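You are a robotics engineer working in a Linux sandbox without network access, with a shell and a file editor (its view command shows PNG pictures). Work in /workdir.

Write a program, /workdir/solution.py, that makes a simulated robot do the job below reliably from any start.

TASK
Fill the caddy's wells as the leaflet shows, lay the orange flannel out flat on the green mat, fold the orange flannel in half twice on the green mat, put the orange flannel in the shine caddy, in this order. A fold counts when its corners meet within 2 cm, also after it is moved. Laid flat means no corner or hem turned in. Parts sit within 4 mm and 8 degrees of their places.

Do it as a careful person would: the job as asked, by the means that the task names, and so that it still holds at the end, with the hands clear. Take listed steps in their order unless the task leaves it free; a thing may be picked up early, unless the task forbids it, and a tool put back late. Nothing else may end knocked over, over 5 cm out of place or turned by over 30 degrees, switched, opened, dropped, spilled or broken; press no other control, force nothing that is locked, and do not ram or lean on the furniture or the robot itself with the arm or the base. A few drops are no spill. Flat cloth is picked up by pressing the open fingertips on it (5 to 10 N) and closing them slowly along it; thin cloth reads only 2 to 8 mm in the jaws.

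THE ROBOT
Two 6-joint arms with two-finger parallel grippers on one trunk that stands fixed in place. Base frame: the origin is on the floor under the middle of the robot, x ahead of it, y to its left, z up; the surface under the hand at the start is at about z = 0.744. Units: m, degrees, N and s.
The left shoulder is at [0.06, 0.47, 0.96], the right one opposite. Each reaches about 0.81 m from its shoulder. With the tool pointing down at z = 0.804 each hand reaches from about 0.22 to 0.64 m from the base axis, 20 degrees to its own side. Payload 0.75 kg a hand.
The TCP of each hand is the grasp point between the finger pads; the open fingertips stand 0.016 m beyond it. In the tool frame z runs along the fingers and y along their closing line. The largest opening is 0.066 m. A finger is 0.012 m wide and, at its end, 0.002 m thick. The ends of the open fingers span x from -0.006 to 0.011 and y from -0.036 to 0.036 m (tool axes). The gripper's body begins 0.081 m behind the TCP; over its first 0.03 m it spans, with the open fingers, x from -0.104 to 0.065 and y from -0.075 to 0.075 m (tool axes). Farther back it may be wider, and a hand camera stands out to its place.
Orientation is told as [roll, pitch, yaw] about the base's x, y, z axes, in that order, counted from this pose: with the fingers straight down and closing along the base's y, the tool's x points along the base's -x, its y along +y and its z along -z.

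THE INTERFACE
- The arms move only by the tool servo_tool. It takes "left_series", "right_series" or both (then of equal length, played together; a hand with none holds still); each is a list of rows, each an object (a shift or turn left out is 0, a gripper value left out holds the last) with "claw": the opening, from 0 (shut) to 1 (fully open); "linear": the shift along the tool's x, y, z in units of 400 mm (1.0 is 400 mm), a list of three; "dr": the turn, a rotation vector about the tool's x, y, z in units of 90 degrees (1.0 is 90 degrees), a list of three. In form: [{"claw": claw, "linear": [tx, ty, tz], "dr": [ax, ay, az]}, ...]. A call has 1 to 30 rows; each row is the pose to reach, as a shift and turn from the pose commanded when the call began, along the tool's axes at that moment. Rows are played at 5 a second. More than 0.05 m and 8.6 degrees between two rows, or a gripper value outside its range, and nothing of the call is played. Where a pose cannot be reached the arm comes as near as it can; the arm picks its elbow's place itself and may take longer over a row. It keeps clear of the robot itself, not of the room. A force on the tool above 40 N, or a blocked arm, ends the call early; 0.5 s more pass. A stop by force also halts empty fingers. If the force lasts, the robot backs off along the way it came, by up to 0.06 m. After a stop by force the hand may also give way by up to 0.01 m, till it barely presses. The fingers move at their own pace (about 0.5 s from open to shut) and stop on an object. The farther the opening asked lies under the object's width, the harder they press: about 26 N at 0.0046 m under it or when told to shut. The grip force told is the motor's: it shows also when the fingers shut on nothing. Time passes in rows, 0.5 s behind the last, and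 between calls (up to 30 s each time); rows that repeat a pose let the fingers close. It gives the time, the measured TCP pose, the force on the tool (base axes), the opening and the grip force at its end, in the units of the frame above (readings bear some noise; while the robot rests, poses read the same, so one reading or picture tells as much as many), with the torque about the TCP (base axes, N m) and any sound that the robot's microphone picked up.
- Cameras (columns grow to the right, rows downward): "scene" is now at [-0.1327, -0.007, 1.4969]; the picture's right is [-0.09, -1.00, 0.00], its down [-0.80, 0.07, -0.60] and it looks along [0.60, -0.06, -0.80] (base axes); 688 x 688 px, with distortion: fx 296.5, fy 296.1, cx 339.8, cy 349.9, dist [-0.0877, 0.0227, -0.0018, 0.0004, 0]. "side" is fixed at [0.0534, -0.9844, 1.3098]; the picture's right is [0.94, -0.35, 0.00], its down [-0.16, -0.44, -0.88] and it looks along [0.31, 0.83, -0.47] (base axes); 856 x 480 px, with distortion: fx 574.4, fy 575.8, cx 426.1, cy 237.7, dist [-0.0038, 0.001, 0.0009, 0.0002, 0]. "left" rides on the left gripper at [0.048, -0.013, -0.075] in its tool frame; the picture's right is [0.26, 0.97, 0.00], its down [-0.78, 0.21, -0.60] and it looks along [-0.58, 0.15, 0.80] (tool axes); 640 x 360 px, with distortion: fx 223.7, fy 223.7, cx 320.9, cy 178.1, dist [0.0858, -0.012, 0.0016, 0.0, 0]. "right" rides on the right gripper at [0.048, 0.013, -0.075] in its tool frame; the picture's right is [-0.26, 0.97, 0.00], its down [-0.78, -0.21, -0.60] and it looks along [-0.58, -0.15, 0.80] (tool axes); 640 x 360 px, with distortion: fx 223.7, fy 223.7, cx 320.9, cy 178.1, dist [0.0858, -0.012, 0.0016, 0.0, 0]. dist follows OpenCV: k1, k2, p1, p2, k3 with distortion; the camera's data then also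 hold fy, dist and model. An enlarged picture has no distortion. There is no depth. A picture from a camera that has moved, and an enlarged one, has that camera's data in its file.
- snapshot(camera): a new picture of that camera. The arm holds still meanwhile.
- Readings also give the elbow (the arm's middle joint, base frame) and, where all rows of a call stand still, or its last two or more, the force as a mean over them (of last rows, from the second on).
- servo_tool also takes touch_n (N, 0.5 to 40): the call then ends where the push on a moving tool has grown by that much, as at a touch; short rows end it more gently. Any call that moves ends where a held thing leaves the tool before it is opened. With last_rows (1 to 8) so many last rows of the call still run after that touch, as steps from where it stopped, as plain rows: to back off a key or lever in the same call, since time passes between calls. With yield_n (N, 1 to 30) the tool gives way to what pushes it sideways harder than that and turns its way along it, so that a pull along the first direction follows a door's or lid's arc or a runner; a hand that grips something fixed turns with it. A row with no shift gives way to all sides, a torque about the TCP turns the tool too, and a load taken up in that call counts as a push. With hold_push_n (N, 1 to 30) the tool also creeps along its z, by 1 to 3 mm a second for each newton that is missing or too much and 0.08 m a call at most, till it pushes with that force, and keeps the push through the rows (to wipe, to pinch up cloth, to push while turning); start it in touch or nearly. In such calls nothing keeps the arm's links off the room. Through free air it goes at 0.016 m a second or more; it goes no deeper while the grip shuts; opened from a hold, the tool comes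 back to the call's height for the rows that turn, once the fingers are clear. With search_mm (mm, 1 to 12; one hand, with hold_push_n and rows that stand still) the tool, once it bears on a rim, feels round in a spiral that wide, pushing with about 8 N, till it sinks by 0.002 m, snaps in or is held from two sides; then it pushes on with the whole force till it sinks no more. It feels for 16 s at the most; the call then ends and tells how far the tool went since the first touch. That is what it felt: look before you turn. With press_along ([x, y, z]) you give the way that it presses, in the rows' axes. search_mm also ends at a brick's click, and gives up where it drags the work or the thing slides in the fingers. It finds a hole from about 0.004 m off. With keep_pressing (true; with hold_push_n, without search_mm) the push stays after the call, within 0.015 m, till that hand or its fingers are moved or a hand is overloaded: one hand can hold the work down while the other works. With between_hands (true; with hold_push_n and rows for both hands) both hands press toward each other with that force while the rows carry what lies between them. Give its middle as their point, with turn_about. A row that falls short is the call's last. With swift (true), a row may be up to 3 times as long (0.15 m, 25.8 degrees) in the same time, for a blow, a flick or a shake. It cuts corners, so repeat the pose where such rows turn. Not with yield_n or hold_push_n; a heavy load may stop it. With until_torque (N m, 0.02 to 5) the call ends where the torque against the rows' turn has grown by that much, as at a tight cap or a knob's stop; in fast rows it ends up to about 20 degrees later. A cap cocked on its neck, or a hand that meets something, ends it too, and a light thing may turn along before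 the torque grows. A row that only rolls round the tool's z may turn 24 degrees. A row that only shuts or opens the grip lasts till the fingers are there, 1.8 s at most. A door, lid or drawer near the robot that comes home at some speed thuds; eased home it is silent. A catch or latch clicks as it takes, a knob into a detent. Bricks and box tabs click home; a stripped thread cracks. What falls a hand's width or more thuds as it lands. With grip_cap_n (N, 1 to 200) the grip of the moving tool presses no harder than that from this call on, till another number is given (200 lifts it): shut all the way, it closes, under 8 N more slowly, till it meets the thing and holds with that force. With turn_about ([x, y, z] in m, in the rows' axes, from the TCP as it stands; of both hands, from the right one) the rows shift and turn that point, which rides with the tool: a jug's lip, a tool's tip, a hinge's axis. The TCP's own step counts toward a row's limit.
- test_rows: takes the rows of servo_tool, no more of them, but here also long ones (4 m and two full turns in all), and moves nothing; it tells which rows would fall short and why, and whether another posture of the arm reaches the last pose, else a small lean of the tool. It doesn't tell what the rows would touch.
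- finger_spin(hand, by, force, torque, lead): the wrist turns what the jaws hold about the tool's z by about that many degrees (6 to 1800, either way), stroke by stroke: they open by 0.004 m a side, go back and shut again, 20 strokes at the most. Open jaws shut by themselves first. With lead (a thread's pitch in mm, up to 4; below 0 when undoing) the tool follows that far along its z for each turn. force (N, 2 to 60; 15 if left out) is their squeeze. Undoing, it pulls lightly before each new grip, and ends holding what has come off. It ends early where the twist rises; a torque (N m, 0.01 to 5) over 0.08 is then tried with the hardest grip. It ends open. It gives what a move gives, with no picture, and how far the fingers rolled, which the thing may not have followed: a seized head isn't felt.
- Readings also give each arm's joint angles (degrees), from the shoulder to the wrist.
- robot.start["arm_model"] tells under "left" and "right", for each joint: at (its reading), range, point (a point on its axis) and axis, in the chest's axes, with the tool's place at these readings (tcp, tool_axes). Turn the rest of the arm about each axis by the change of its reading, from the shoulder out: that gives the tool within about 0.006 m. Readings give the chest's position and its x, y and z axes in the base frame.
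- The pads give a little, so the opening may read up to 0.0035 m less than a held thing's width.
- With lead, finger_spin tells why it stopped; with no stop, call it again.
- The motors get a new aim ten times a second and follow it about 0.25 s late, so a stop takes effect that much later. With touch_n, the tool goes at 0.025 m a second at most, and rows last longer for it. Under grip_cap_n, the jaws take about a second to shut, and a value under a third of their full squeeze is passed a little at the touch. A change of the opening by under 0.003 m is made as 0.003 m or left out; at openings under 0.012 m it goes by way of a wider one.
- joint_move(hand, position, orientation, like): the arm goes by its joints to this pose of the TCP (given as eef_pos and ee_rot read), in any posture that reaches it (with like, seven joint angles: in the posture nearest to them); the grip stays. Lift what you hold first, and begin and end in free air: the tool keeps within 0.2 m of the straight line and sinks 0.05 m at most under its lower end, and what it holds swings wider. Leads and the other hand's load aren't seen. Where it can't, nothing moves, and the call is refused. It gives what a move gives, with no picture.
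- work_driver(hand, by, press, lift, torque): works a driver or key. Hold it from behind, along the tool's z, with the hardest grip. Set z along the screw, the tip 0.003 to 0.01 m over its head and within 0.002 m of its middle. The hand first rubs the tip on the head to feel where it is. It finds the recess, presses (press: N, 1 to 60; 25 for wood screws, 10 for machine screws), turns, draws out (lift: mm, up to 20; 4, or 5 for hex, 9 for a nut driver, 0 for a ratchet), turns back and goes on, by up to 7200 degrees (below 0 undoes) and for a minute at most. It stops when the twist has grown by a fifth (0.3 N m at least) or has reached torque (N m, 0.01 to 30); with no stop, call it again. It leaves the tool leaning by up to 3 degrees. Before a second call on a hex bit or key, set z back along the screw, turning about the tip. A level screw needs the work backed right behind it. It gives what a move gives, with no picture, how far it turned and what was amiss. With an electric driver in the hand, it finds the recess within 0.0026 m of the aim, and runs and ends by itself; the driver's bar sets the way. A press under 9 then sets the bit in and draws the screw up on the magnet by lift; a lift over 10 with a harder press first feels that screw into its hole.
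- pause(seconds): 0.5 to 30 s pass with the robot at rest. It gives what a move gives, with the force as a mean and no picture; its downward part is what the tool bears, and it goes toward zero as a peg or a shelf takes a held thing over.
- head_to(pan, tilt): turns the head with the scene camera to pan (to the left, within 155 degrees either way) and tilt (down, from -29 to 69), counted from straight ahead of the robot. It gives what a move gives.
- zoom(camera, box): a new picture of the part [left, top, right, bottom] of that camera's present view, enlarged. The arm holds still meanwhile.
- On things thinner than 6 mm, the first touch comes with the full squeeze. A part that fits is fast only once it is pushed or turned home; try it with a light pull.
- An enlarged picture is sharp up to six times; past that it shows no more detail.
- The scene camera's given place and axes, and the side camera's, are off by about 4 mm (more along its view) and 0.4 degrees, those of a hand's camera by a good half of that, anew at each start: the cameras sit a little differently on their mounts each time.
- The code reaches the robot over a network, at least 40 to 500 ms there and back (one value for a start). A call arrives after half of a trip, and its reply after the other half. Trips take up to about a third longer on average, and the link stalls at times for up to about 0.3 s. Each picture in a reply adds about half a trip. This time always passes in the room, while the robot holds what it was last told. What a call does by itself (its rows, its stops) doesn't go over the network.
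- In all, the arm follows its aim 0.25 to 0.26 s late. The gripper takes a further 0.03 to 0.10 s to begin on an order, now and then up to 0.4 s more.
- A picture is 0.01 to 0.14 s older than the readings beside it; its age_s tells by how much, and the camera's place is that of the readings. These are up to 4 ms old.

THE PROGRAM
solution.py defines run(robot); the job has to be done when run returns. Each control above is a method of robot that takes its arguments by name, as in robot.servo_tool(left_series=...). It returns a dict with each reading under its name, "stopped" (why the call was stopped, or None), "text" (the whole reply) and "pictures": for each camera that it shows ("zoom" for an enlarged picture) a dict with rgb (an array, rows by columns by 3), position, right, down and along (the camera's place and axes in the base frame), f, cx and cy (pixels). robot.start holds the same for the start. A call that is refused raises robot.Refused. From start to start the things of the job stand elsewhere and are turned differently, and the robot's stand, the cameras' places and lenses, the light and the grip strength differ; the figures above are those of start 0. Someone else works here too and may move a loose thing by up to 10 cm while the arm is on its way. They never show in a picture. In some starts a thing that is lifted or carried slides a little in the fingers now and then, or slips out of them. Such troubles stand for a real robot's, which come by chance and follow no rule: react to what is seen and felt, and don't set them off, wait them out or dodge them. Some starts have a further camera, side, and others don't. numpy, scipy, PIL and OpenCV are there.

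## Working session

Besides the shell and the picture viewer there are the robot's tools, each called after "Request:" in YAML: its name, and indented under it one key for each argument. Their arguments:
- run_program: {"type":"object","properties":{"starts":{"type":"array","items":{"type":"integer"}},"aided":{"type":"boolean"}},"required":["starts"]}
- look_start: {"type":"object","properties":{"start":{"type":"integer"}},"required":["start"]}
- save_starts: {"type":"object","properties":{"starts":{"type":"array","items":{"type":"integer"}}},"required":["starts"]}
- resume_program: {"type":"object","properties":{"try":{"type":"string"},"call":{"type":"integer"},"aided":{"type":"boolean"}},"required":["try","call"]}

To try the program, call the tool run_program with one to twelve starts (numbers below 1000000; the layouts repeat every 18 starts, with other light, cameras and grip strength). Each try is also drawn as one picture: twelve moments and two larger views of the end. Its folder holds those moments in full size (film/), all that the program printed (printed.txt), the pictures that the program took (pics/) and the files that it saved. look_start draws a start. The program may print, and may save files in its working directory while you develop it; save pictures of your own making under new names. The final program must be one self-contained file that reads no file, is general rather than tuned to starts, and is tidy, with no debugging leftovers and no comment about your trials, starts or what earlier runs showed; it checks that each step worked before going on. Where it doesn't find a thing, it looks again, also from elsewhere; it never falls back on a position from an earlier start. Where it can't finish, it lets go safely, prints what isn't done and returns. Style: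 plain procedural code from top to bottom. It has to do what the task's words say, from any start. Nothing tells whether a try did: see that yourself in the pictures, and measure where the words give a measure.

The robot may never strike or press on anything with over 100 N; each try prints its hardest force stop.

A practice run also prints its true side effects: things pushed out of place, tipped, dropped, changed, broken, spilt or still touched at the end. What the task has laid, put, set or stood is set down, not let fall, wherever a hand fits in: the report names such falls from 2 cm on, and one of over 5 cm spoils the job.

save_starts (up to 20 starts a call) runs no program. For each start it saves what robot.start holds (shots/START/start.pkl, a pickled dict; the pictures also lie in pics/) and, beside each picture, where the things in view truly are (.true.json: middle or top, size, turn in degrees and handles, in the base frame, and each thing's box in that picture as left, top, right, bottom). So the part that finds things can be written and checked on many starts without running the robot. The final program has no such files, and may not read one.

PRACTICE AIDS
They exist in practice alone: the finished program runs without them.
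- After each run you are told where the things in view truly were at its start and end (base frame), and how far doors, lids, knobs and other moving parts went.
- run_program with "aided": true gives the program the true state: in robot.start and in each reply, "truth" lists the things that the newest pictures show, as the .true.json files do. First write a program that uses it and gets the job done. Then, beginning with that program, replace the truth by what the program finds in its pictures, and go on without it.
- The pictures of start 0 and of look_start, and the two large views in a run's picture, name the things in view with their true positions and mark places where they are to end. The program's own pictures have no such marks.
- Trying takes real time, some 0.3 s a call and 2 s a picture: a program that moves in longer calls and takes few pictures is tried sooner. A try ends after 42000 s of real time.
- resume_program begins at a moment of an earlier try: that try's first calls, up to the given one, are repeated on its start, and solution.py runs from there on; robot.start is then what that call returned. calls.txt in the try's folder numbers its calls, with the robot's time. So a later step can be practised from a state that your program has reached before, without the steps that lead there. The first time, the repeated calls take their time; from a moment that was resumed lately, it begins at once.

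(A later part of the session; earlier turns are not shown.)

```bash
cd /workdir && cat dev/20_survey.py dev/25_hands.py
```

```text
# ---------------------------------------------------------------- the mat and the caddy

BENCH_Z, MAT_Z, TRAY_Z, DECK_Z, WALL_Z = 0.740, 0.744, 0.746, 0.759, 0.770
MAT_HALF = 0.18
CADDY_HALF = np.array([0.1475, 0.125])
DECK_BACK = -0.06  # where the deck with the wells meets the tray, along the caddy
WELLS = np.array([[-0.1025, 0.083], [-0.1025, 0.020], [-0.1025, -0.037], [-0.1025, -0.095]])
WELL_RADII = np.array([0.029, 0.015, 0.023, 0.0175])
BENCH_LOW, BENCH_HIGH = (0.17, -0.75), (0.85, 0.80)  # the part of the bench that is searched


def log_colours(view, blur=0.8):
    return np.log(cv2.GaussianBlur(view["rgb"].astype(np.float32), (0, 0), blur) + 6)


def patches(mask, smallest):
    """The connected parts of a mask, largest first."""
    count, labels, stats, _ = cv2.connectedComponentsWithStats(mask.astype(np.uint8), connectivity=4)
    order = sorted(range(1, count), key=lambda k: -stats[k, cv2.CC_STAT_AREA])
    return [labels == k for k in order if stats[k, cv2.CC_STAT_AREA] >= smallest]


def opened(mask, size):
    kernel = cv2.getStructuringElement(cv2.MORPH_ELLIPSE, (size, size))
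    return cv2.morphologyEx(mask.astype(np.uint8), cv2.MORPH_OPEN, kernel) > 0


def filled(mask):
    outlines, _ = cv2.findContours(mask.astype(np.uint8), cv2.RETR_EXTERNAL, cv2.CHAIN_APPROX_SIMPLE)
    return cv2.drawContours(np.zeros(mask.shape, np.uint8), outlines, -1, 1, cv2.FILLED) > 0


def bench_colour(colours):
    """The most common pale, nearly grey colour among these."""
    colours = colours.reshape(-1, 3)
    grey = colours[(np.ptp(colours, axis=1) < 0.3) & (colours.mean(1) > np.median(colours.mean(1)) - 0.1)]
    return np.median(grey, axis=0)


def bench_seen(view):
    """The colour of the grey bench in a wide view."""
    pixels = project(view, level_grid((PLATFORM_X + 0.06, BENCH_LOW[1]), BENCH_HIGH, 0.005, BENCH_Z).reshape(-1, 3))
    return bench_colour(sample(log_colours(view), pixels[sample(free_of_fingers(view), pixels) > 0.99]))


def spot_mat(view):
    """The rough frame of the mat: a dark green square of the right size, whose near edge may be hidden."""
    cell = 0.003
    grid = level_grid(BENCH_LOW, BENCH_HIGH, cell, MAT_Z)
    colours = sample(log_colours(view), project(view, grid))
    tint = colours - bench_colour(colours)
    green = tint[..., 1] - (tint[..., 0] + tint[..., 2]) / 2
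    for patch in patches(opened((tint.mean(-1) < -0.25) & (green > 0.045), 5), 0.05 / cell ** 2):
        points = grid[patch]
        yaw = wrapped(math.radians(cv2.minAreaRect(points[:, :2].astype(np.float32))[2]), math.pi / 2)
        low, high = np.percentile(to_frame((0, 0, yaw), points), [0.5, 99.5], axis=0)
        if abs(high[1] - low[1] - 2 * MAT_HALF) < 0.04:
            middle = from_frame((0, 0, yaw), [high[0] - MAT_HALF, (low[1] + high[1]) / 2, 0])
            return np.array([middle[0], middle[1], yaw])
    return None


def spot_caddy(view, mat):
    """The rough frame of the caddy: a wooden oblong of the right size beside the mat. Its near edge may be hidden."""
    cell = 0.003
    grid = level_grid(BENCH_LOW, BENCH_HIGH, cell, DECK_Z)
    colours = sample(log_colours(view), project(view, grid))
    tint = colours - bench_colour(colours)
    wood = np.where((tint[..., 0] - tint[..., 1] > 0.15) & (tint[..., 0] - tint[..., 2] < 1.0), 1.0, -1.0)
    wood = np.float32(wood * (grid[..., 0] > hidden_before(view)))
    best, found = 0.4, None
    for yaw in np.radians(np.arange(-30, 31, 2)):
        offsets = level_grid((-70 * cell,) * 2, (70.5 * cell,) * 2, cell, 0.0)
        beyond = (np.abs(to_frame((0, 0, yaw), offsets)[..., :2]) - CADDY_HALF - (0.011, 0.008)).max(-1)
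        pattern = (-np.sign(beyond) * (np.abs(beyond) < 0.015)).astype(np.float32)
        scores = cv2.filter2D(wood, -1, pattern / np.abs(pattern).sum(), borderType=cv2.BORDER_CONSTANT)
        scores *= np.linalg.norm(grid[..., :2] - mat[:2], axis=-1) < 0.47
        if scores.max() > best:
            best, found = scores.max(), np.r_[grid.reshape(-1, 3)[scores.argmax(), :2], yaw]
    return found


def box_outline(view, frame, half, top, count):
    """Points and outward normals, in its frame, along the outline that a low box shows against the bench."""
    eye = to_frame(frame, view["position"])
    points, normals = [], []
    for axis, sign in ((0, 1), (0, -1), (1, 1), (1, -1)):
        side = np.zeros((count, 3))
        side[:, axis] = sign * half[axis]
        side[:, 1 - axis] = np.linspace(-0.94, 0.94, count) * half[1 - axis]
        side[:, 2] = BENCH_Z if sign * eye[axis] > half[axis] else top(side)
        points.append(side)
        normals.append(np.tile(sign * np.eye(3)[axis], (count, 1)))
    return np.concatenate(points), np.concatenate(normals)


def ring(radius, count):
    normals = np.array([heading(angle) for angle in np.linspace(0, 2 * math.pi, count, endpoint=False)])
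    return radius * normals, normals


def well_outlines(numbers):
    rings = [ring(WELL_RADII[k], 28) for k in numbers]
    return (np.concatenate([points + np.r_[WELLS[k], DECK_Z] for k, (points, _) in zip(numbers, rings)]),
            np.concatenate([normals for _, normals in rings]))


# Points that enclose a finger, in tool axes, with y counted outward from its gripping face.
FINGER = np.array([[0.0095, -0.0015, 0.017], [-0.003, -0.0015, 0.017], [0.0095, 0.004, 0.017], [0.019, 0.026, -0.030],
                   [0.027, 0.025, -0.046], [0.025, 0.026, -0.058], [0.024, -0.001, -0.050], [-0.024, -0.001, -0.056],
                   [-0.024, 0.045, -0.060], [0.010, 0.045, -0.060]])


def free_of_fingers(view):
    """A mask of the pixels that the camera's own hand does not cover."""
    mask = np.ones(view["rgb"].shape[:2], np.float32)
    mask[:2], mask[-2:], mask[:, :2], mask[:, -2:] = 0, 0, 0, 0
    if "hand" in view:
        for sign in (1, -1):
            pixels = project(in_tool_frame(view), (FINGER + [0, view["opening"] / 2, 0]) * [1, sign, 1])
            cv2.fillConvexPoly(mask, cv2.convexHull(np.round(pixels).astype(np.int32)), 0)
    return mask


def find_edges(view, points, normals, reach, strength, free, tangents=None):
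    """Searches across each outline point for its edge. Gives the points found, their pixels and pixel normals."""
    colours = view.setdefault("colours", None)
    if colours is None:
        colours = view["colours"] = log_colours(view)
    tangents = np.cross(normals, UP) if tangents is None else tangents
    pixels = project(view, points)
    along = project(view, points + 0.0005 * tangents) - pixels
    across = along[:, ::-1] * [-1, 1] / (np.linalg.norm(along, axis=1, keepdims=True) + 1e-9)
    across *= np.sign(((project(view, points + 0.0005 * normals) - pixels) * across).sum(1, keepdims=True))
    offsets = np.arange(-reach - 2.0, reach + 2.1, 0.5)
    line = pixels[:, None] + offsets[None, :, None] * across[:, None]
    values, usable = sample(colours, line), sample(free, line) > 0.99
    usable = usable[:, :-8] & usable[:, 8:]
    scores = strength(values[:, :-8], values[:, 8:]) * usable
    steps = np.linalg.norm(np.exp(values[:, 5:-3]) - np.exp(values[:, 3:-5]), axis=-1) * (scores > 0)
    best = (steps * scores)[:, 1:-1].argmax(1) + 1
    before, peak, after = (steps[np.arange(len(points)), best + k] for k in (-1, 0, 1))
    shift = offsets[4:-4][best] + 0.25 * (before - after) / np.minimum(before - 2 * peak + after, -1e-6)
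    ahead = (points - view["position"]) @ view["along"] > 0.02
    good = ahead & (np.minimum(before, after) > 0) & (peak >= np.maximum(before, after)) & usable[:, len(offsets) // 2 - 4]
    return good, (pixels + shift[:, None] * across)[good], across[good]


def edge_misses(view, points, pixels, normals):
    return ((project(view, points) - pixels) * normals).sum(1)


def mat_edges(view, frame, reach, free):
    inside = project(view, from_frame(frame, level_grid((-0.14, -0.14), (0.15, 0.15), 0.01, MAT_Z).reshape(-1, 3)))
    inside = inside[sample(free, inside) > 0.99]
    if len(inside) < 10:
        return np.zeros((0, 3)), np.zeros((0, 2)), np.zeros((0, 2))
    mat = np.median(sample(log_colours(view), inside), axis=0)

    def strength(inner, outer):
        tint = inner - mat
        like_mat = (np.ptp(tint, axis=-1) < 0.14) & (tint[..., 0] - tint[..., 1] < 0.075) & (np.abs(tint.mean(-1)) < 0.5)
        step = outer - inner
        like_bench = (np.ptp(step, axis=-1) < 0.4) & ((outer - mat).mean(-1) < 0.95)
        return np.clip(step.mean(-1) - 0.1, 0, 0.3) * like_mat * like_bench

    points, normals = box_outline(view, frame, (MAT_HALF, MAT_HALF), lambda side: MAT_Z, 36)
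    shown = from_frame(frame, points)[:, 0] > hidden_before(view)
    points, normals = points[shown], normals[shown]
    good, pixels, across = find_edges(view, from_frame(frame, points), from_frame((0, 0, frame[2]), normals), reach,
                                      strength, free)
    return points[good], pixels, across


def hidden_before(view, z=BENCH_Z):
    """What lies at this height and nearer than this x is hidden from the camera by the robot's stand."""
    eye = view["position"]
    beyond = (PLATFORM_X - eye[0]) * (PLATFORM_Z - z) / max(eye[2] - PLATFORM_Z, 0.01)
    return PLATFORM_X + np.maximum(beyond, 0.0) + 0.012


def well_to_wood(inner, outer):
    return np.clip(outer[..., 0] - inner[..., 0] - 0.15, 0, 0.4) * (outer[..., 0] - outer[..., 2] > 0.25)


def caddy_edges(view, frame, reach, free, wells):
    def wood_to_bench(inner, outer):
        step = outer - inner
        return np.clip(step[..., 2] - step[..., 0] - 0.25, 0, 0.4) * (step[..., 2] > 0.1)

    parts = [(box_outline(view, frame, CADDY_HALF, lambda side: np.where(side[:, 0] > DECK_BACK, WALL_Z, DECK_Z), 26),
              wood_to_bench)]
    if wells:
        parts.append((well_outlines(wells), well_to_wood))
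    found = []
    for (points, normals), strength in parts:
        good, pixels, across = find_edges(view, from_frame(frame, points), from_frame((0, 0, frame[2]), normals),
                                          reach, strength, free)
        found.append((points[good], pixels, across))
    return [np.concatenate(column) for column in zip(*found)]


def corners_of(frame, half, z):
    return from_frame(frame, [[a * half[0], b * half[1], z] for a, b in ((1, 1), (-1, 1), (-1, -1), (1, -1))])


def survey():
    """Finds the mat and the caddy, and from their shapes the errors of the scene camera's given place."""
    for attempt in range(3):
        view = scene_view()
        mat = spot_mat(view)
        caddy = None if mat is None else spot_caddy(view, mat)
        if caddy is not None:
            break
        command("head_to", pan=(-12.0, 12.0, 0.0)[attempt], tilt=55.0)
    else:
        raise Trouble("the mat or the caddy was not found")
    views = [scene_zoom(corners_of(mat, (MAT_HALF + 0.03, MAT_HALF + 0.03), MAT_Z)),
             scene_zoom(corners_of(caddy, CADDY_HALF + 0.03, DECK_Z))]
    fit_survey(views, mat, caddy)


def fit_survey(views, mat, caddy):
    spread = np.r_[[0.005] * 3, [0.007] * 3]
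    guess = np.r_[np.zeros(6), mat, caddy]
    for reach in (22, 10, 5, 4):
        marks = []
        for view in views:
            seen, free = corrected_scene(view, guess[:6]), free_of_fingers(view)
            marks.append((view, mat_edges(seen, guess[6:9], reach, free),
                          caddy_edges(seen, guess[9:], reach, free, range(4) if reach < 20 else ())))

        def misses(x):
            return np.concatenate([edge_misses(corrected_scene(view, x[:6]), from_frame(frame, points), pixels, normals)
                                   for view, *both in marks
                                   for frame, (points, pixels, normals) in zip((x[6:9], x[9:]), both)]
                                  + [3 * x[:6] / spread])

        fit = least_squares(misses, guess, loss="soft_l1", f_scale=max(0.7, reach / 8), x_scale=0.005)
        guess = fit.x
    state["scene errors"], state["mat"], state["caddy"] = guess[:6], guess[6:9], guess[9:]
    return fit.fun[:-6]


def fit_caddy(view, frame, wells):
    """The frame of the caddy that fits its edges in a picture, or None."""
    for reach in (22, 10, 5, 4):
        points, pixels, normals = caddy_edges(view, frame, reach, free_of_fingers(view), wells if reach < 20 else ())
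        if len(points) < 15:
            return None
        fit = least_squares(lambda x: edge_misses(view, from_frame(x, points), pixels, normals), frame, loss="soft_l1",
                            f_scale=max(0.7, reach / 8), x_scale=0.005)
        frame = fit.x
    return frame if np.sum(np.abs(fit.fun) < 1.5) > 30 else None


def find_caddy(wells):
    """Finds the caddy anew, given the numbers of its empty wells, and gives an enlarged picture of it."""
    for attempt in range(3):
        wide = scene_view()
        state["bench"], rough = bench_seen(wide), spot_caddy(wide, state["mat"])
        if rough is not None:
            view = scene_zoom(corners_of(rough, CADDY_HALF + 0.03, DECK_Z + 0.01))
            found = fit_caddy(view, rough, wells)
            if found is not None:
                state["caddy"] = found
                return view
    raise Trouble("the caddy was not found")


# ---------------------------------------------------------------- calibrating the arms

# Poses from which each hand's camera sees the mat and the caddy: x and y from the mat's middle, z, facing, lean.
LOOKOUTS = {
    "left": [(0.03, 0.30, 0.92, -10, 0), (-0.11, 0.32, 0.93, -40, 5), (0.0, 0.15, 0.89, -100, 10),
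             (-0.03, 0.12, 0.90, -70, 5), (-0.20, 0.15, 0.91, -80, 25), (0.03, -0.08, 0.92, -60, 25),
             (-0.10, -0.07, 0.95, -30, 10), (-0.11, 0.01, 0.89, 30, 30)],
    "right": [(-0.10, -0.38, 0.89, 30, -5), (0.05, -0.41, 0.91, 110, 25), (-0.14, -0.16, 0.89, 100, 0),
              (0.0, 0.0, 0.90, 110, 10), (-0.07, -0.10, 0.89, 50, 10), (-0.03, 0.02, 0.94, 10, 0),
              (-0.03, 0.0, 0.90, -35, 10), (-0.12, -0.19, 0.89, -20, 25)]}


def lookout(hand, x, y, z, facing, lean):
    position = from_frame(state["mat"], [x, y, z])
    position[0] = max(position[0], PLATFORM_X + 0.05)
    out = outward(hand, position)
    axes = tool_axes(state["mat"][2] + math.radians(facing), out * math.radians(lean))
    for _ in range(30):
        if not within_reach(hand, position + 0.02 * out, axes):
            position = position - 0.01 * out
    return position, axes


# The outline of each open fingertip as the right hand's camera sees it, in the plane of the tips (tool x and y).
TIP_OUTLINES = ([(0.0028, 0.0454), (0.0074, 0.0333), (0.0073, 0.0319), (-0.0025, 0.0317), (-0.0161, 0.0363)],
                [(0.0030, -0.0513), (0.0073, -0.0349), (0.0073, -0.0334), (-0.0020, -0.0332), (-0.0139, -0.0410)])


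def tip_edges(view, reach):
    """Edge marks on the open fingertips, which show how the camera sits on its mount."""
    def dark_to_light(inner, outer):
        return np.clip((outer - inner).mean(-1) - 0.4, 0, 0.3)

    points, normals = [], []
    for outline in TIP_OUTLINES:
        corners = np.array([[x, -y * SIDE[view["hand"]], TIP] for x, y in outline])
        inside = corners[[0, 2, 3, 4]].mean(0) + [0, 0.003 * np.sign(corners[0, 1]), 0]
        for a, b in ((0, 1), (2, 3), (3, 4)):
            normal = unit(np.cross(corners[b] - corners[a], UP))
            for share in np.linspace(0.25, 0.75, 4):
                points.append(corners[a] + share * (corners[b] - corners[a]))
                normals.append(normal * np.sign(normal @ (points[-1] - inside)))
    points = np.array(points)
    good, pixels, across = find_edges(in_tool_frame(view), points, np.array(normals), reach, dark_to_light,
                                      np.ones(view["rgb"].shape[:2], np.float32))
    return points[good], pixels, across


# Expected sizes of: joint offsets, give under load, backlash, shift of the arm's foot, of the tool, of the camera,
# and turn of the camera.
ERROR_SPREAD = np.r_[[0.03] * 6, 1e-4, 0.01, 0.01, 0.03, 0.03, 0.03, [1e-4] * 3, [0.004] * 3, [0.004] * 3, [0.001] * 3,
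                     [0.0025] * 3, [0.003] * 3]


def fit_arm(views):
    """The errors of an arm's readings, from its camera's views of the mat, the caddy and its own fingertips."""
    guess = np.zeros(30)
    for reach in (34, 22, 12, 7, 4, 3):
        marks = []
        for view in views:
            seen = corrected_hand(view, guess * ERROR_SPREAD)
            free = free_of_fingers(seen)
            mat, caddy = mat_edges(seen, state["mat"], reach, free), caddy_edges(seen, state["caddy"], reach, free,
                                                                                 range(4) if reach < 8 else ())
            marks.append((view, (np.r_[from_frame(state["mat"], mat[0]), from_frame(state["caddy"], caddy[0])],
                                 np.r_[mat[1], caddy[1]], np.r_[mat[2], caddy[2]]), tip_edges(seen, min(reach, 9))))

        def misses(x):
            rows = [2 * x]
            for view, bench, tips in marks:
                seen = corrected_hand(view, x * ERROR_SPREAD)
                rows += [edge_misses(seen, *bench), edge_misses(in_tool_frame(seen), *tips)]
            return np.concatenate(rows)

        fit = least_squares(misses, guess, loss="soft_l1" if reach > 20 else "cauchy", f_scale=max(1.5, reach / 5),
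                            ftol=1e-4, max_nfev=25)
        guess = fit.x
    return guess * ERROR_SPREAD, fit.fun[30:]


def calibrate(hand):
    """Shows the mat and the caddy to a hand's camera from several poses and learns where the hand truly is."""
    views = []
    for attempt in range(3):
        for number, (x, y, z, facing, lean) in enumerate(LOOKOUTS[hand]):
            position, axes = lookout(hand, x, y, z + 0.02 * attempt, facing + 7 * attempt, lean)
            if number == 0:
                move(hand, at_height(position, 1.0), axes, step=0.045, swing=True)
            move(hand, position, axes, step=0.04, swing=True)
            views.append(hand_view(hand))
        errors, misses = fit_arm(views)
        if np.sum(np.abs(misses) < 1.5) > max(0.7 * len(misses), 45 * len(views)):
            state["errors"][hand] = errors
            state["goal"][hand] = hand_pose(hand)
            return
    raise Trouble(f"the {hand} hand's camera did not see the mat well enough")



# ---------------------------------------------------------------- placing the fingertips

FINGERTIP = np.array([0.003, 0.0, TIP])  # midway between the ends of the fingers, in tool axes
# Points that enclose the gripper's body, the housing on its front and the camera on its back, in tool axes.
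HAND_HULL = np.array([[x, y, z] for x in (-0.035, 0.035) for y in (-0.075, 0.075) for z in (-0.075, -0.15)]
                     + [[x, y, z] for x, z in ((-0.104, -0.081), (-0.13, -0.11), (-0.11, -0.15), (0.068, -0.06))
                        for y in (-0.028, 0.028)])


def tips_at(point, axes):
    return point - axes @ FINGERTIP, axes


def tips_of(hand):
    position, axes = hand_pose(hand)
    return position + axes @ FINGERTIP


def shifted(pose, shift):
    return pose[0] + shift, pose[1]


def level(vector):
    return unit(at_height(vector, 0.0))


def other(hand):
    return HANDS[hand == "left"]


def surface_at(points):
    """The points on the bench, the mat or the caddy under or over these."""
    points = np.array(points, float)
    in_caddy = to_frame(state["caddy"], points)[..., :2]
    on_mat = np.all(np.abs(to_frame(state["mat"], points)[..., :2]) < MAT_HALF + 0.01, -1)
    points[..., 2] = np.where(np.all(np.abs(in_caddy) < CADDY_HALF, -1),
                              np.where(in_caddy[..., 0] < DECK_BACK, DECK_Z, TRAY_Z), np.where(on_mat, MAT_Z, BENCH_Z))
    return points


def is_free(hand, position, axes, width=0.05):
    """Whether a pose is within reach, with a little to spare, and clear of bench, robot's stand and leaflet."""
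    if not within_reach(hand, position + 0.012 * outward(hand, position) - 0.01 * UP, axes):
        return False
    shape = np.r_[HAND_HULL, [[x, y * (width / 2 + 0.027), -0.03] for x in (-0.012, 0.019) for y in (1, -1)]]
    aim = motor_aim(hand, readings_for(hand, position, axes), 0.0)
    hull = position + shape @ axes.T
    both = np.r_[hull, aim[0] + shape @ aim[1].T]
    beyond = to_frame(state["mat"], hull)[:, 0] - MAT_HALF - 0.5 * (hull[:, 2] - BENCH_Z)
    return bool(hull[:, 2].min() > MAT_Z + 0.006 and not np.any((both[:, 0] < PLATFORM_X) & (both[:, 2] < PLATFORM_Z))
                and not np.any((beyond > 0) & (hull[:, 2] < 1.03) & (hull[:, 1] < state["mat"][1] + 0.13)))


def leaning(hand, point, facing, toward, leans, pitch=0.0):
    """The first free pose with the fingertips at a point, among those that lean toward a direction by these degrees."""
    for lean in leans:
        pose = tips_at(point, tool_axes(facing, np.radians(lean * toward + pitch * heading(facing))))
        if is_free(hand, *pose):
            return pose
    return None


def carrying(hand, point, facing, pitch=0.0, toward=None):
    """A free pose with the fingertips at a point, or as near it as there is one, leaning no more than it must."""
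    home = at_height(SHOULDER[hand] + 0.35 * heading(-0.7 * SIDE[hand]), max(point[2], 0.9))
    for share in np.linspace(0, 1, 41):
        place = point + share * (home - point)
        pose = (leaning(hand, place, facing, outward(hand, place) if toward is None else toward, range(0, 75, 2), pitch)
                or leaning(hand, place, facing, -heading(0), range(3, 31, 3), pitch))
        if pose is not None:
            return pose
    raise Trouble("a place is out of reach")


def apart(poses):
    """Whether the two hands are clear of each other in these poses."""
    hulls = [poses[hand][0] + HAND_HULL @ poses[hand][1].T for hand in HANDS]
    return any((hulls[0] @ heading(angle)).min() > (hulls[1] @ heading(angle)).max() for angle in np.arange(0, 3.2, 0.2))


def go(poses, shift=np.zeros(3), **options):
    return follow({hand: [shifted(pose, shift)] for hand, pose in poses.items()}, **options)


def goals(hands):
    return {hand: state["goal"][hand] for hand in hands}


def approach(poses, height=0.07):
    """Brings hands from where they are to a height over their poses, keeping well above the bench."""
    paths = {}
    for hand, pose in poses.items():
        above = shifted(pose, height * UP)
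        on_way = blend(hand, state["goal"][hand], above, 0.6, True)
        paths[hand] = [(at_height(on_way[0], max(on_way[0][2], 0.93)), on_way[1]), above]
    follow(paths, step=0.045, swing=True)


def push_down(hands, push):
    """The options of a call in which the hands press straight down."""
    down = np.zeros(3)
    for hand in hands:
        high, low = (pose_of(hand, readings_for(hand, *shifted(state["goal"][hand], z * UP))) for z in (0.0, -0.01))
        down += unit(low[0] - high[0]) @ state["aim"][hand][1]
    return {"hold_push_n": push, "press_along": unit(down).tolist()}


def pitched(facing, pitch):
    return tool_axes(facing, pitch * heading(facing))


def facing_of(hand):
    return attitude(state["goal"][hand][1])[0]


def held_point(hand):
    position, axes = state["goal"][hand]
    return position + axes @ FINGERTIP
```

```bash
cd /workdir && cat dev/30_parts.py; cat dev/e17.py dev/dbg.py dev/build.sh
```

```text
# ---------------------------------------------------------------- seeing the parts

# The parts in the order of the leaflet and of the wells. "shape" is a stack of cylinders (foot, top, radius), "warmth"
# the range of log(red / blue) on its top, "grip" the height of the fingertips over a standing part's foot, and "waist"
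# the height and radius at which a fallen one is taken.
PARTS = [
    {"name": "wax tin", "radius": 0.028, "height": 0.027, "grip": 0.017, "waist": (0.02, 0.028), "warmth": (0.3, 2.0),
     "shape": [(0.0, 0.018, 0.027), (0.018, 0.0262, 0.028)]},
    {"name": "dauber", "radius": 0.014, "height": 0.078, "grip": 0.019, "waist": (0.05, 0.0075), "warmth": (0.25, 1.15),
     "shape": [(0.0, 0.018, 0.0135), (0.018, 0.026, 0.014), (0.032, 0.064, 0.0068), (0.067, 0.074, 0.0088)]},
    {"name": "cream jar", "radius": 0.022, "height": 0.048, "grip": 0.019, "waist": (0.028, 0.022),
     "warmth": (-0.4, 0.2), "shape": [(0.001, 0.033, 0.022), (0.036, 0.0473, 0.021)]},
    {"name": "edge dye bottle", "radius": 0.0165, "height": 0.075, "grip": 0.022, "waist": (0.043, 0.0165),
     "warmth": (-0.4, 0.2), "shape": [(0.001, 0.053, 0.0165), (0.062, 0.0745, 0.0118)]}]
LYING = [heading(angle) for angle in np.radians(np.arange(0, 360, 12))]


def outline_marks(part, eye):
    """Points on the edges that a part shows to an eye in its own xz plane, and the way that these edges run."""
    points, tangents = [], []
    for low, high, radius in part["shape"]:
        circle, normals = ring(radius, round(1300 * radius))
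        for z in (low, high):
            points.append(circle + z * UP)
            tangents.append(np.cross(normals, UP))
        for sign in (1, -1):
            heights = np.arange(low + 0.002, high, 0.005)
            points.append(radius * heading(sign * math.acos(radius / max(eye[0], radius))) + heights[:, None] * UP)
            tangents.append(np.tile(UP, (len(heights), 1)))
    points, tangents = np.concatenate(points), np.concatenate(tangents)
    sight = (eye - points) / np.linalg.norm(eye - points, axis=1, keepdims=True)
    x, y, z = np.moveaxis(points + np.arange(0.001, 0.1, 0.001)[:, None, None] * sight, -1, 0)
    hidden = np.any([(z > low) & (z < high) & (np.hypot(x, y) < radius - 1e-4) for low, high, radius in part["shape"]],
                    (0, 1))
    return points[~hidden], tangents[~hidden]


def edge_field(view, blur):
    """For each pixel, the doubled direction of its colour edge, of unit length where that edge is distinct."""
    if ("edges", blur) not in view:
        across, down = (cv2.Sobel(log_colours(view, blur), -1, *order) / 8 for order in ((1, 0), (0, 1)))
        view["edges", blur] = (np.stack([(across ** 2 - down ** 2).sum(-1), 2 * (across * down).sum(-1)], -1)
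                               / ((across ** 2 + down ** 2).sum(-1, keepdims=True) + (0.05 / blur) ** 2))
    return view["edges", blur]


def foot_of(part, place, axis):
    """The foot of a part that stands at a place, or lies there with its middle."""
    return place + (1 - axis[2]) * (part["radius"] * UP - part["height"] / 2 * axis)


def match_part(view, part, feet, axis, cell):
    """How well a picture agrees with a part whose foot is at each of some points that lie near together."""
    eyes = view["position"] - feet
    toward = eyes - np.outer(eyes @ axis, axis)
    spans = np.linalg.norm(toward, axis=1, keepdims=True)
    frames = np.stack([toward / spans, np.cross(axis, toward / spans), 0 * toward + axis], 1)
    points, tangents = outline_marks(part, np.array([spans.mean(), 0.0, eyes.mean(0) @ axis]))
    marks = feet[:, None] + points @ frames
    pixels = project(view, marks)
    along = (project(view, marks + 0.001 * tangents @ frames) - pixels) @ [1, 1j]
    field = edge_field(view, max(1, round(0.4 * cell * view["f"] / np.linalg.norm(eyes.mean(0)))))
    agree = -(sample(field, pixels) @ [1, -1j] * (along / (np.abs(along) + 1e-9)) ** 2).real
    shown = (sample(free_of_fingers(view), pixels) * (marks[..., 0] > hidden_before(view, marks[..., 2]))
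             * ((marks - view["position"]) @ view["along"] > 0.02) * (marks[..., 2] > surface_at(feet)[:, 2:] - 0.005))
    top = feet[:, None] + (ring(0.6 * part["shape"][-1][2], 8)[0] + (part["height"] - 0.003) * UP) @ frames
    warmth = (np.log(sample(view["rgb"], project(view, top)) + 6.0) - state["bench"]) @ [1, 0, -1]
    tinted = np.mean((warmth > part["warmth"][0]) & (warmth < part["warmth"][1]), 1)
    return (agree * shown).sum(1) / np.maximum(shown.sum(1), 0.6 * len(points)) * np.minimum(0.4 + tinted, 1)


def around(place, reach, cell):
    return level_grid(place - reach, place + reach + cell / 2, cell, place[2]).reshape(-1, 3)


def fanned(axis, degrees):
    return [axis] if axis[2] else [turn(UP * math.radians(angle)) @ axis for angle in degrees]


def spot_part(view, part, places, axes=(UP,)):
    """The best match for a part near one of these places and along one of these axes: its score, place and axis."""
    tiles = np.floor((places - places.min(0))[:, :2] / 0.1) @ [1, 100]
    matches = []
    for axis in axes:
        for tile in np.unique(tiles):
            scores = match_part(view, part, foot_of(part, places[tiles == tile], axis), axis, 0.003)
            matches.append((scores.max(), places[tiles == tile][scores.argmax()], axis))
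    _, place, rough = max(matches, key=lambda match: match[0])
    near, matches = around(place, 0.003, 0.0005), []
    for axis in fanned(rough, range(-8, 9, 2)):
        scores = match_part(view, part, foot_of(part, near, axis), axis, 0.0005)
        matches.append((scores.max(), np.average(near, 0, np.maximum(scores - 0.9 * scores.max(), 1e-9)), axis))
    return max(matches, key=lambda match: match[0])


def bench_views():
    """Pictures of the bench, each with the places that it shows: from the scene camera, then from the hands'."""
    middle = state["mat"][1]
    for low, high in (((0.19, -0.1), (0.66, middle + 0.57)), ((0.19, middle - 0.52), (0.66, -0.08))):
        view = scene_zoom(corners_of(np.r_[np.add(low, high) / 2, 0], np.subtract(high, low) / 2, BENCH_Z + 0.03))
        yield view, surface_at(level_grid(low, high, 0.003, 0.0).reshape(-1, 3))
    for x, y in [(x, y) for x in (0.27, 0.46) for y in middle + np.arange(0.45, -0.4, -0.2)]:
        hand = "left" if y > 0 else "right"
        facing = -SIDE[hand] * math.pi / 3
        park([other(hand)])
        approach({hand: carrying(hand, np.array([x, y, 0.9]) - 0.04 * heading(facing), facing)}, 0.0)
        view = hand_view(hand)
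        state["bench"] = bench_seen(view)
        yield view, surface_at(around(np.array([x, y, 0.0]), 0.105, 0.003))


def find_part(number):
    """A part's place and axis, and the things that the fingers must keep off: x, y, radius and top of each."""
    wide = scene_view()
    state["bench"] = bench_seen(wide)
    things = [np.r_[point[:2], 0.0, WALL_Z] for point in from_frame(state["caddy"], box_outline(
        wide, state["caddy"], CADDY_HALF - 0.003, lambda side: WALL_Z, 25)[0]) if surface_at(point)[2] < DECK_Z]
    things += [np.r_[well_place(k)[:2], PARTS[k]["radius"], TRAY_Z + PARTS[k]["height"]] for k in state["filled"]]
    heap = map_flannel(wide, BENCH_LOW, BENCH_HIGH, 0.003)
    if heap is not None:
        things += [np.r_[point[:2], 0.0, BENCH_Z + 0.025] for point in heap["grid"][heap["mask"]][::20]]
    for count, (view, places) in enumerate(bench_views()):
        if count == 0:
            others = [(part, spot_part(view, part, places)) for k, part in enumerate(PARTS)
                      if k != number and k not in state["filled"]]
            things += [np.r_[place[:2], part["radius"], place[2] + part["height"]]
                       for part, (score, place, _) in others if score > 0.44]
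        for axes in ([UP], LYING):
            score, place, axis = spot_part(view, PARTS[number], places, axes)
            log("SEEN", PARTS[number]["name"], count, "%.2f" % score, place, axis, thing(PARTS[number]["name"])["centre"], thing(PARTS[number]["name"])["tilt"])
            if score > 0.58:
                return place, axis, things
    raise Trouble(f"the {PARTS[number]['name']} was not found")


def close_look(hand, part, place, axis):
    """The place and axis of a part under a hand, as the hand's camera sees it, or None if it isn't there."""
    view = hand_view(hand)
    state["bench"] = bench_seen(view)
    score, place, axis = spot_part(view, part, around(place, 0.016, 0.002), fanned(axis, (-12, 0, 12)))
    log("CLOSE", hand, part["name"], "%.2f" % score, place, axis, thing(part["name"])["centre"])
    return (place, axis) if score > 0.5 else None


def held_foot(view, part, foot):
    """The foot of an upright part in the fingers, in tool axes, after any slide; None if it isn't seen there."""
    position, axes = view["tool"]
    slides = np.arange(-0.003, part["height"] - part["grip"], 0.001)
    scores = match_part(view, part, position + axes @ foot - np.outer(slides, UP), UP, 0.002)
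    log("HELD", "%.3f %.2f" % (slides[scores.argmax()], scores.max()), opening(view["hand"]))
    return foot - slides[scores.argmax()] * UP @ axes if scores.max() > 0.25 else None


def well_place(number):
    return from_frame(state["caddy"], np.r_[WELLS[number], TRAY_Z])


def well_seen(view, number, foot):
    """Where a well is, from the arc of its rim that a hand's camera sees past the part held over it, or None."""
    place, free = well_place(number), free_of_fingers(view)
    body = [ring(radius + 0.0005, 16)[0] + z * UP for *ends, radius in PARTS[number]["shape"] for z in ends]
    covered = project(view, view["tool"][0] + view["tool"][1] @ foot + np.concatenate(body))
    cv2.fillConvexPoly(free, cv2.convexHull(np.int32(covered)), 0)
    circle, normals = ring(WELL_RADII[number], 90)
    for reach in (12, 6, 3):
        good, pixels, across = find_edges(view, at_height(place, DECK_Z) + circle, normals, reach, well_to_wood, free)
        fit = least_squares(lambda x: np.r_[edge_misses(view, at_height(x, DECK_Z) + circle[good], pixels, across),
                                            (x - well_place(number)[:2]) / 0.003],
                            place[:2], loss="soft_l1", x_scale=0.002)
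        place = at_height(fit.x, TRAY_Z)
    log("WELL", 1000 * (place - well_place(number)), np.sum(np.abs(fit.fun[:-2]) < 1.0))
    return place if np.sum(np.abs(fit.fun[:-2]) < 1.0) >= 12 else None


def look_at_wells():
    """Finds the caddy and notes which wells hold their parts. The hands must be out of the way."""
    view = find_caddy([k for k in range(4) if k not in state["filled"]])
    matches = [spot_part(view, part, around(well_place(k), 0.006, 0.002)) for k, part in enumerate(PARTS)]
    state["filled"] = [k for k, (score, place, _) in enumerate(matches)
                       if score > 0.4 and np.linalg.norm(place - well_place(k)) < 0.004]
    log("WELLS", state["filled"], [("%.2f" % m[0], np.round(1000 * (m[1] - well_place(k))[:2])) for k, m in enumerate(matches)])


# ---------------------------------------------------------------- filling the wells

CLEAR_Z = BENCH_Z + 0.1  # over the tallest part
PITCHES = np.radians([0, -8, 8, -16, 16, 24, 32])


def open_width(part):
    return min(2 * part["radius"] + 0.018, FULL_OPENING)


def holds(hand):
    return opening(hand) > 0.008


def finger_room(part, tips, facing, things):
    """How far the open fingers round a part stay from other things."""
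    x, y, radius, top = np.transpose(things)
    rise = top - tips[2]
    along, across, _ = np.abs(to_frame(np.r_[tips[:2], facing], np.c_[x, y, top])).T
    room = np.hypot(np.maximum(along - 0.008 - 0.3 * rise, 0),
                    np.maximum(across - open_width(part) / 2 - 0.004 - 0.55 * rise, 0)) - radius
    return room.min(initial=0.015, where=rise > -0.005)


def best_grip(hand, part, place, things, pitches):
    """The tool axes and pitch that leave the fingers round a standing part most room, the wrist turned little."""
    natural, tips = bearing(outward(hand, place)), place + part["grip"] * UP
    options = sorted((0.002 * abs(roll) + 0.012 * abs(pitch) - finger_room(part, tips, natural + roll, things),
                      natural + roll, pitch) for roll in np.radians(np.arange(-120, 121, 10)) for pitch in pitches)
    for _, facing, pitch in options:
        if is_free(hand, *tips_at(tips, pitched(facing, pitch)), open_width(part)):
            return pitched(facing, pitch), pitch
    return None, None


def over(hand, point, axes):
    """The pose with the fingertips at a point, drawn toward the shoulder if the arm can't reach that."""
    position = tips_at(point, axes)[0]
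    for _ in range(20):
        if not within_reach(hand, position, axes):
            position = position - 0.004 * outward(hand, position)
    return position, axes


def withdraw(hand, part):
    """Opens the jaws and lifts the hand over all parts."""
    set_jaws({hand: open_width(part)}, 2)
    move(hand, *over(hand, at_height(held_point(hand), CLEAR_Z), state["goal"][hand][1]), step=0.015)
    reset_aim(hand)


def grip_point(part, place, axis, axes):
    if axis[2]:
        return place + part["grip"] * UP
    return foot_of(part, place, axis) + part["waist"][0] * axis + 0.007 * axes[:, 2]


def pick(hand, part, place, axis, axes):
    """Grips a part, guided by the hand's camera. Gives its foot in the tool's axes, or None with the hand up."""
    set_jaws({hand: open_width(part)})
    approach({hand: over(hand, at_height(grip_point(part, place, axis, axes), CLEAR_Z), axes)}, 0.0)
    top = place[2] + (part["height"] if axis[2] else 2 * part["radius"]) + 0.012
    for _ in range(2):
        seen = close_look(hand, part, place, axis)
        if seen is None:
            break
        axes = turn(UP * (1 - axis[2]) * (bearing(seen[1]) - bearing(axis))) @ axes
        place, axis = seen
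        move(hand, *tips_at(at_height(grip_point(part, place, axis, axes), top), axes), step=0.015)
    else:
        settle([hand], 0.0015, 2)
        if not move(hand, *tips_at(grip_point(part, place, axis, axes), axes), step=0.01)["stopped"]:
            settle([hand], 0.001, 2)
            set_jaws({hand: 0.0}, 2)
            show(hand, "gripped")
            if abs(opening(hand) + 0.0015 - 2 * (part["radius"] if axis[2] else part["waist"][1])) < 0.005:
                position, axes = hand_pose(hand)
                return (foot_of(part, place, axis) - position) @ axes * [1, 0, 1]
    withdraw(hand, part)
    return None


def carry(hand, foot, points, axes, step=0.018):
    """Takes a held part's foot through points. False if the part is lost."""
    for point in points:
        if holds(hand):
            move(hand, *over(hand, point + axes @ (FINGERTIP - foot), axes), step=step)
    return holds(hand)


def lift(hand, foot, end, things):
    """Lifts a held part over the things that lie on its way to a point. Gives that point at this height."""
    position, axes = state["goal"][hand]
    start = position + axes @ foot
    x, y, radius, top = np.transpose(things)
    along, across, _ = to_frame(np.r_[start[:2], bearing(end - start)], np.c_[x, y, top]).T
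    near = (along > 0) & (along < np.linalg.norm(end - start) + 0.06) & (np.abs(across) < radius + 0.06)
    height = top.max(initial=MAT_Z + 0.005, where=near) + 0.025
    carry(hand, foot, [at_height(start, height)], axes)
    return at_height(end, height)


def stand_on_mat(hand, part, foot, spot, axes, things):
    """Carries a held part to a spot, lowers it till it bears and lets go. False if it was lost on the way."""
    held = carry(hand, foot, [lift(hand, foot, spot, things), spot + 0.022 * UP], axes)
    if held:
        play({hand: [state["aim"][hand]] * 9}, **push_down([hand], 3.0))
        show(hand, "stood")
        held = holds(hand)
    withdraw(hand, part)
    return held


def stand_up(part, place, axis, spot, things):
    """Takes a fallen part with the fingers slanting toward its foot, tips it upright and stands it at a spot."""
    for slant, skew, hand in itertools.product(np.radians([-35, -25, -12, 0, 15]), (0, 0.15, -0.15, 0.3, -0.3), HANDS):
        axes = pitched(bearing(axis) + skew, slant)
        if is_free(hand, *tips_at(grip_point(part, place, axis, axes), axes), open_width(part)):
            break
    else:
        raise Trouble(f"the {part['name']} has fallen out of reach")
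    log("STAND UP", hand, slant, skew)
    park([other(hand)])
    foot = pick(hand, part, place, axis, axes)
    if foot is not None:
        carry(hand, foot, [at_height(foot_of(part, place, axis), CLEAR_Z)], axes)
        for pitch, facing in itertools.product(slant + np.radians(np.arange(90, 0, -4)), (1.9, 2.2, 1.6, 2.5)):
            axes = pitched(-SIDE[hand] * facing, pitch)
            if is_free(hand, spot + part["radius"] * math.cos(pitch - slant) * UP - axes @ foot, axes):
                break
        log("TIPPED", math.degrees(pitch - slant), facing)
        carry(hand, foot, [at_height(spot, CLEAR_Z)], axes)
        stand_on_mat(hand, part, foot, spot + part["radius"] * math.cos(pitch - slant) * UP, axes, things)


def insert(number, foot, axes, things):
    """Carries the part in the right hand over the tray to its well and sinks it in. False if it didn't go in."""
    def depth():
        position, frame = hand_pose("right")
        return DECK_Z - (position + frame @ foot)[2]

    part, behind = PARTS[number], 0.075 * heading(state["caddy"][2])
    entry = lift("right", foot, from_frame(state["caddy"], [WELLS[0, 0], CADDY_HALF[1], 0.0]) + behind, things)
    lookout_point = at_height(well_place(number) - 0.008 * level(axes[:, 0]), DECK_Z + 0.045)
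    if not carry("right", foot, [entry, lookout_point + behind, lookout_point], axes):
        return False
    view = hand_view("right")
    foot = held_foot(view, part, foot)
    well = None if foot is None else well_seen(view, number, foot)
    if well is None or not carry("right", foot, [at_height(well, DECK_Z + 0.006)], axes, 0.012):
        return False
    settle(["right"], 0.0006)
    show("right", "over well")
    carry("right", foot, [at_height(well, DECK_Z - 0.006)], axes, 0.002)
    show("right", "tried %.4f" % depth())
    if depth() > 0.0035:
        carry("right", foot, [well], axes, 0.003)
    else:
        reply = play({"right": [state["aim"]["right"]] * 3}, search_mm=4, **push_down(["right"], 6.0))
        log("SEARCH", reply["stopped"])
        take_stock("right")
    show("right", "seated %.4f" % depth())
    return depth() > 0.006


def fill_well(number):
    """One try at a well: the left hand stands the part on the mat, where the right hand takes it."""
    part = PARTS[number]
    spot = np.array([max(0.32, state["mat"][0] - 0.14), -0.015, MAT_Z])
    place, axis, things = find_part(number)
    if not axis[2]:
        stand_up(part, place, axis, spot, things)
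        return
    well_axes, pitch = best_grip("right", part, well_place(number), things, PITCHES)
    if well_axes is None:
        raise Trouble(f"the well of the {part['name']} is out of reach")
    log("WELL GRIP", pitch, math.degrees(attitude(well_axes)[0]))
    if best_grip("right", part, place, things, [pitch])[0] is None:
        hand = min(HANDS, key=lambda hand: np.linalg.norm(place - SHOULDER[hand]))
        axes, first_pitch = best_grip(hand, part, place, things, PITCHES)
        if axes is None:
            raise Trouble(f"the {part['name']} is out of reach")
        park([other(hand)])
        foot = pick(hand, part, place, UP, axes)
        axes = best_grip(hand, part, spot, things, [first_pitch])[0]
        if foot is None or not stand_on_mat(hand, part, foot, spot, axes, things):
            return
        place = spot
    park(["left"])
    axes = best_grip("right", part, place, things, [pitch])[0]
    foot = pick("right", part, place, UP, axes)
    if foot is None:
        return
    if not insert(number, foot, well_axes, things) and holds("right"):
        carry("right", foot, [at_height(held_point("right"), CLEAR_Z + 0.02)], well_axes)
        reset_aim("right")
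        stand_on_mat("right", part, foot, spot, best_grip("right", part, spot, things, [pitch])[0], things)
    else:
        withdraw("right", part)


def fill_wells():
    """Fills the wells in the leaflet's order, looking at all of them after each try."""
    state["filled"] = []
    for _ in range(16):
        park(HANDS)
        look_at_wells()
        empty = [number for number in range(4) if number not in state["filled"]]
        mark("wells%d" % _)
        if not empty:
            return
        fill_well(empty[0])
    raise Trouble("the wells could not all be filled")

@guarded
def run(robot):
    prepare(robot)
    STYLE["tries"] = 4
    for number in range(4):
        try:
            fill_well(number)
        except Trouble as e:
            log("TROUBLE", e)
        mark("well%d" % number)
    park(HANDS)
    scene_zoom(corners_of(state["caddy"], CADDY_HALF + 0.02, DECK_Z)); VIEWS[-1][1]["tag"] = "look end"
    mark("filled")


import pickle, time, copy, base64, zlib
CALLS = []
VIEWS = []
MARKS = {}
BASE = [0]
_command = command
def command(name, **arguments):
    try:
        reply = _command(name, **arguments)
    except state["robot"].Refused as e:
        log("REFUSED", name, str(e)[:200]); raise
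    if reply.get("truth"):
        state.setdefault("truth", {}).update({t["name"]: t for t in reply["truth"]})
    CALLS.append((name, arguments, {k: v for k, v in reply.items() if k not in ("pictures",)}))
    if reply.get("stopped"): log("STOPPED", name, str(reply["stopped"])[:150])
    return reply
def _keep(f):
    def g(*a, **k):
        v = f(*a, **k); VIEWS.append((len(CALLS), dict({k: x for k, x in v.items() if k != "rgb"}, truth=dict(state.get("truth", {}))))); return v
    return g
hand_view, scene_zoom, scene_view = _keep(hand_view), _keep(scene_zoom), _keep(scene_view)
def log(*a):
    with np.printoptions(precision=4, suppress=True, linewidth=250), open("log.txt", "a") as f:
        print(BASE[0] + len(CALLS), "t%.0f" % state["readings"]["clock"], *a, file=f)
def thing(name):
    return state.get("truth", {}).get(name) or [t for t in state["robot"].start["truth"] if t["name"] == name][0]
def show(hand, tag=""):
    p, R = hand_pose(hand); g, G = state["goal"][hand]; r = state["readings"]
    log(tag, hand, p, "miss", np.round((p - g) * 1000, 1), np.round(np.degrees(turn_between(G, R)), 1), "F", r[hand + "_wrist_force"], "w", r[hand + "_grip_width"], r[hand + "_finger_force"])
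def _plain():
    s = {k: v for k, v in state.items() if k not in ("robot", "lens", "readings")}
    s["lens"] = dict({k: v for k, v in state["lens"].items() if k not in ("rgb", "colours")}, shape=state["lens"]["rgb"].shape)
    s["readings"] = {k: v for k, v in state["readings"].items() if k not in ("pictures", "text", "truth")}
    return copy.deepcopy(s)
def mark(name):
    MARKS[name] = (BASE[0] + len(CALLS), _plain()); log("MARK", name); dump()
def restore(robot):
    n, s = pickle.loads(zlib.decompress(base64.b64decode(SAVED)))
    BASE[0] = n; state.update(s); state["robot"] = robot
    state["lens"]["rgb"] = np.zeros(state["lens"]["shape"], np.uint8)
    log("RESTORED", robot.start.get("clock"))
def dump():
    pickle.dump((CALLS, VIEWS, _plain()), open("log.pkl", "wb")); pickle.dump(MARKS, open("marks.pkl", "wb"))
def guarded(f):
    def run(robot):
        try:
            f(robot)
        except Exception:
            import traceback
            log(traceback.format_exc()); print(traceback.format_exc()[-400:])
        dump()
    return run
def prepare(robot):
    begin(robot)
    key = tuple(round(float(v), 2) for v in (state["lens"]["f"], state["lens"]["cx"]))
    known = [v for k, v in pickle.loads(zlib.decompress(base64.b64decode(CACHE))).items() if k[-2:] == key]
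    park(HANDS)
    if known:
        state.update(known[0])
        for hand in HANDS: state["goal"][hand] = hand_pose(hand)
        log("cached calibration")
    else:
        survey()
        for hand in HANDS:
            calibrate(hand); park([hand])
        mark("calibrated")
def cloth(tag=""):
    t = thing("orange flannel"); c = np.array(t["own_corners"])
    log("CLOTH", tag, t["lies_open"], t["own_corners"], "top", t["top_z"], "sides", np.linalg.norm(c - np.roll(c, 1, 0), axis=1))
    return c + np.r_[state["mat"][:2] - thing("green mat")["top"][:2], 0]
def look(tag, centre=None, r=0.22):
    m = state["mat"] if centre is None else centre
    scene_zoom(corners_of([m[0], m[1], 0], (r, r), MAT_Z if centre is None else centre[2]))
    return cloth(tag)
STYLE = {"walk": (0.32, 0.87), "push": 6, "stow": 0.045, "pitch": 10}
PEEK = set()
def pairs(c): return np.round(1000 * np.sort([np.linalg.norm(a - b) for i, a in enumerate(c) for b in c[:i]]))
def seen(tag):
    f = look_at_flannel(); VIEWS[-1][1]["tag"] = tag
    c = cloth("%s area %.3f sides %s gaps %s" % (tag, f["area"] / FLANNEL ** 2, np.round(f["sides"] * 1000), np.round(f["gaps"] * 1000))); mark(tag)
    log("PAIRS", pairs(c))
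    return f, c
def peek(hands, tag):
    for hand in hands:
        if tag in ("push", "shut", "up", "laid", "opened", "swept"):
            r = state["readings"]; g = state["goal"][hand]
            log("  ", tag, hand, tips_of(hand), "miss", np.round((hand_pose(hand)[0] - g[0]) * 1000, 1), "lean %.0f" % math.degrees(math.acos(min(-g[1][2, 2], 1))), "Fz", r[hand + "_wrist_force"][2], "w", r[hand + "_grip_width"], r[hand + "_finger_force"])
        if tag in PEEK and tag not in ("hang", "laid"): hand_view(hand, (140, 30, 500, 270)); VIEWS[-1][1]["tag"] = "s " + tag + " " + hand
    if tag in PEEK and tag in ("hang", "laid"):
        m = np.mean([tips_of(h) for h in hands], 0); m[2] = (m[2] + MAT_Z) / 2
        scene_zoom(corners_of([m[0], m[1], 0], (0.2, 0.2), m[2])); VIEWS[-1][1]["tag"] = "look " + tag; cloth(tag)
#!/bin/bash
# build.sh exp.py -> dev build with logging; build.sh -> final
cd /workdir
if [ -n "$1" ]; then cat dev/[1-8][0-9]_*.py dev/dbg.py "$@" > solution.py; else cat dev/[1-9][0-9]_*.py > solution.py; fi
python3 -m py_compile solution.py && wc -l solution.py; date
```

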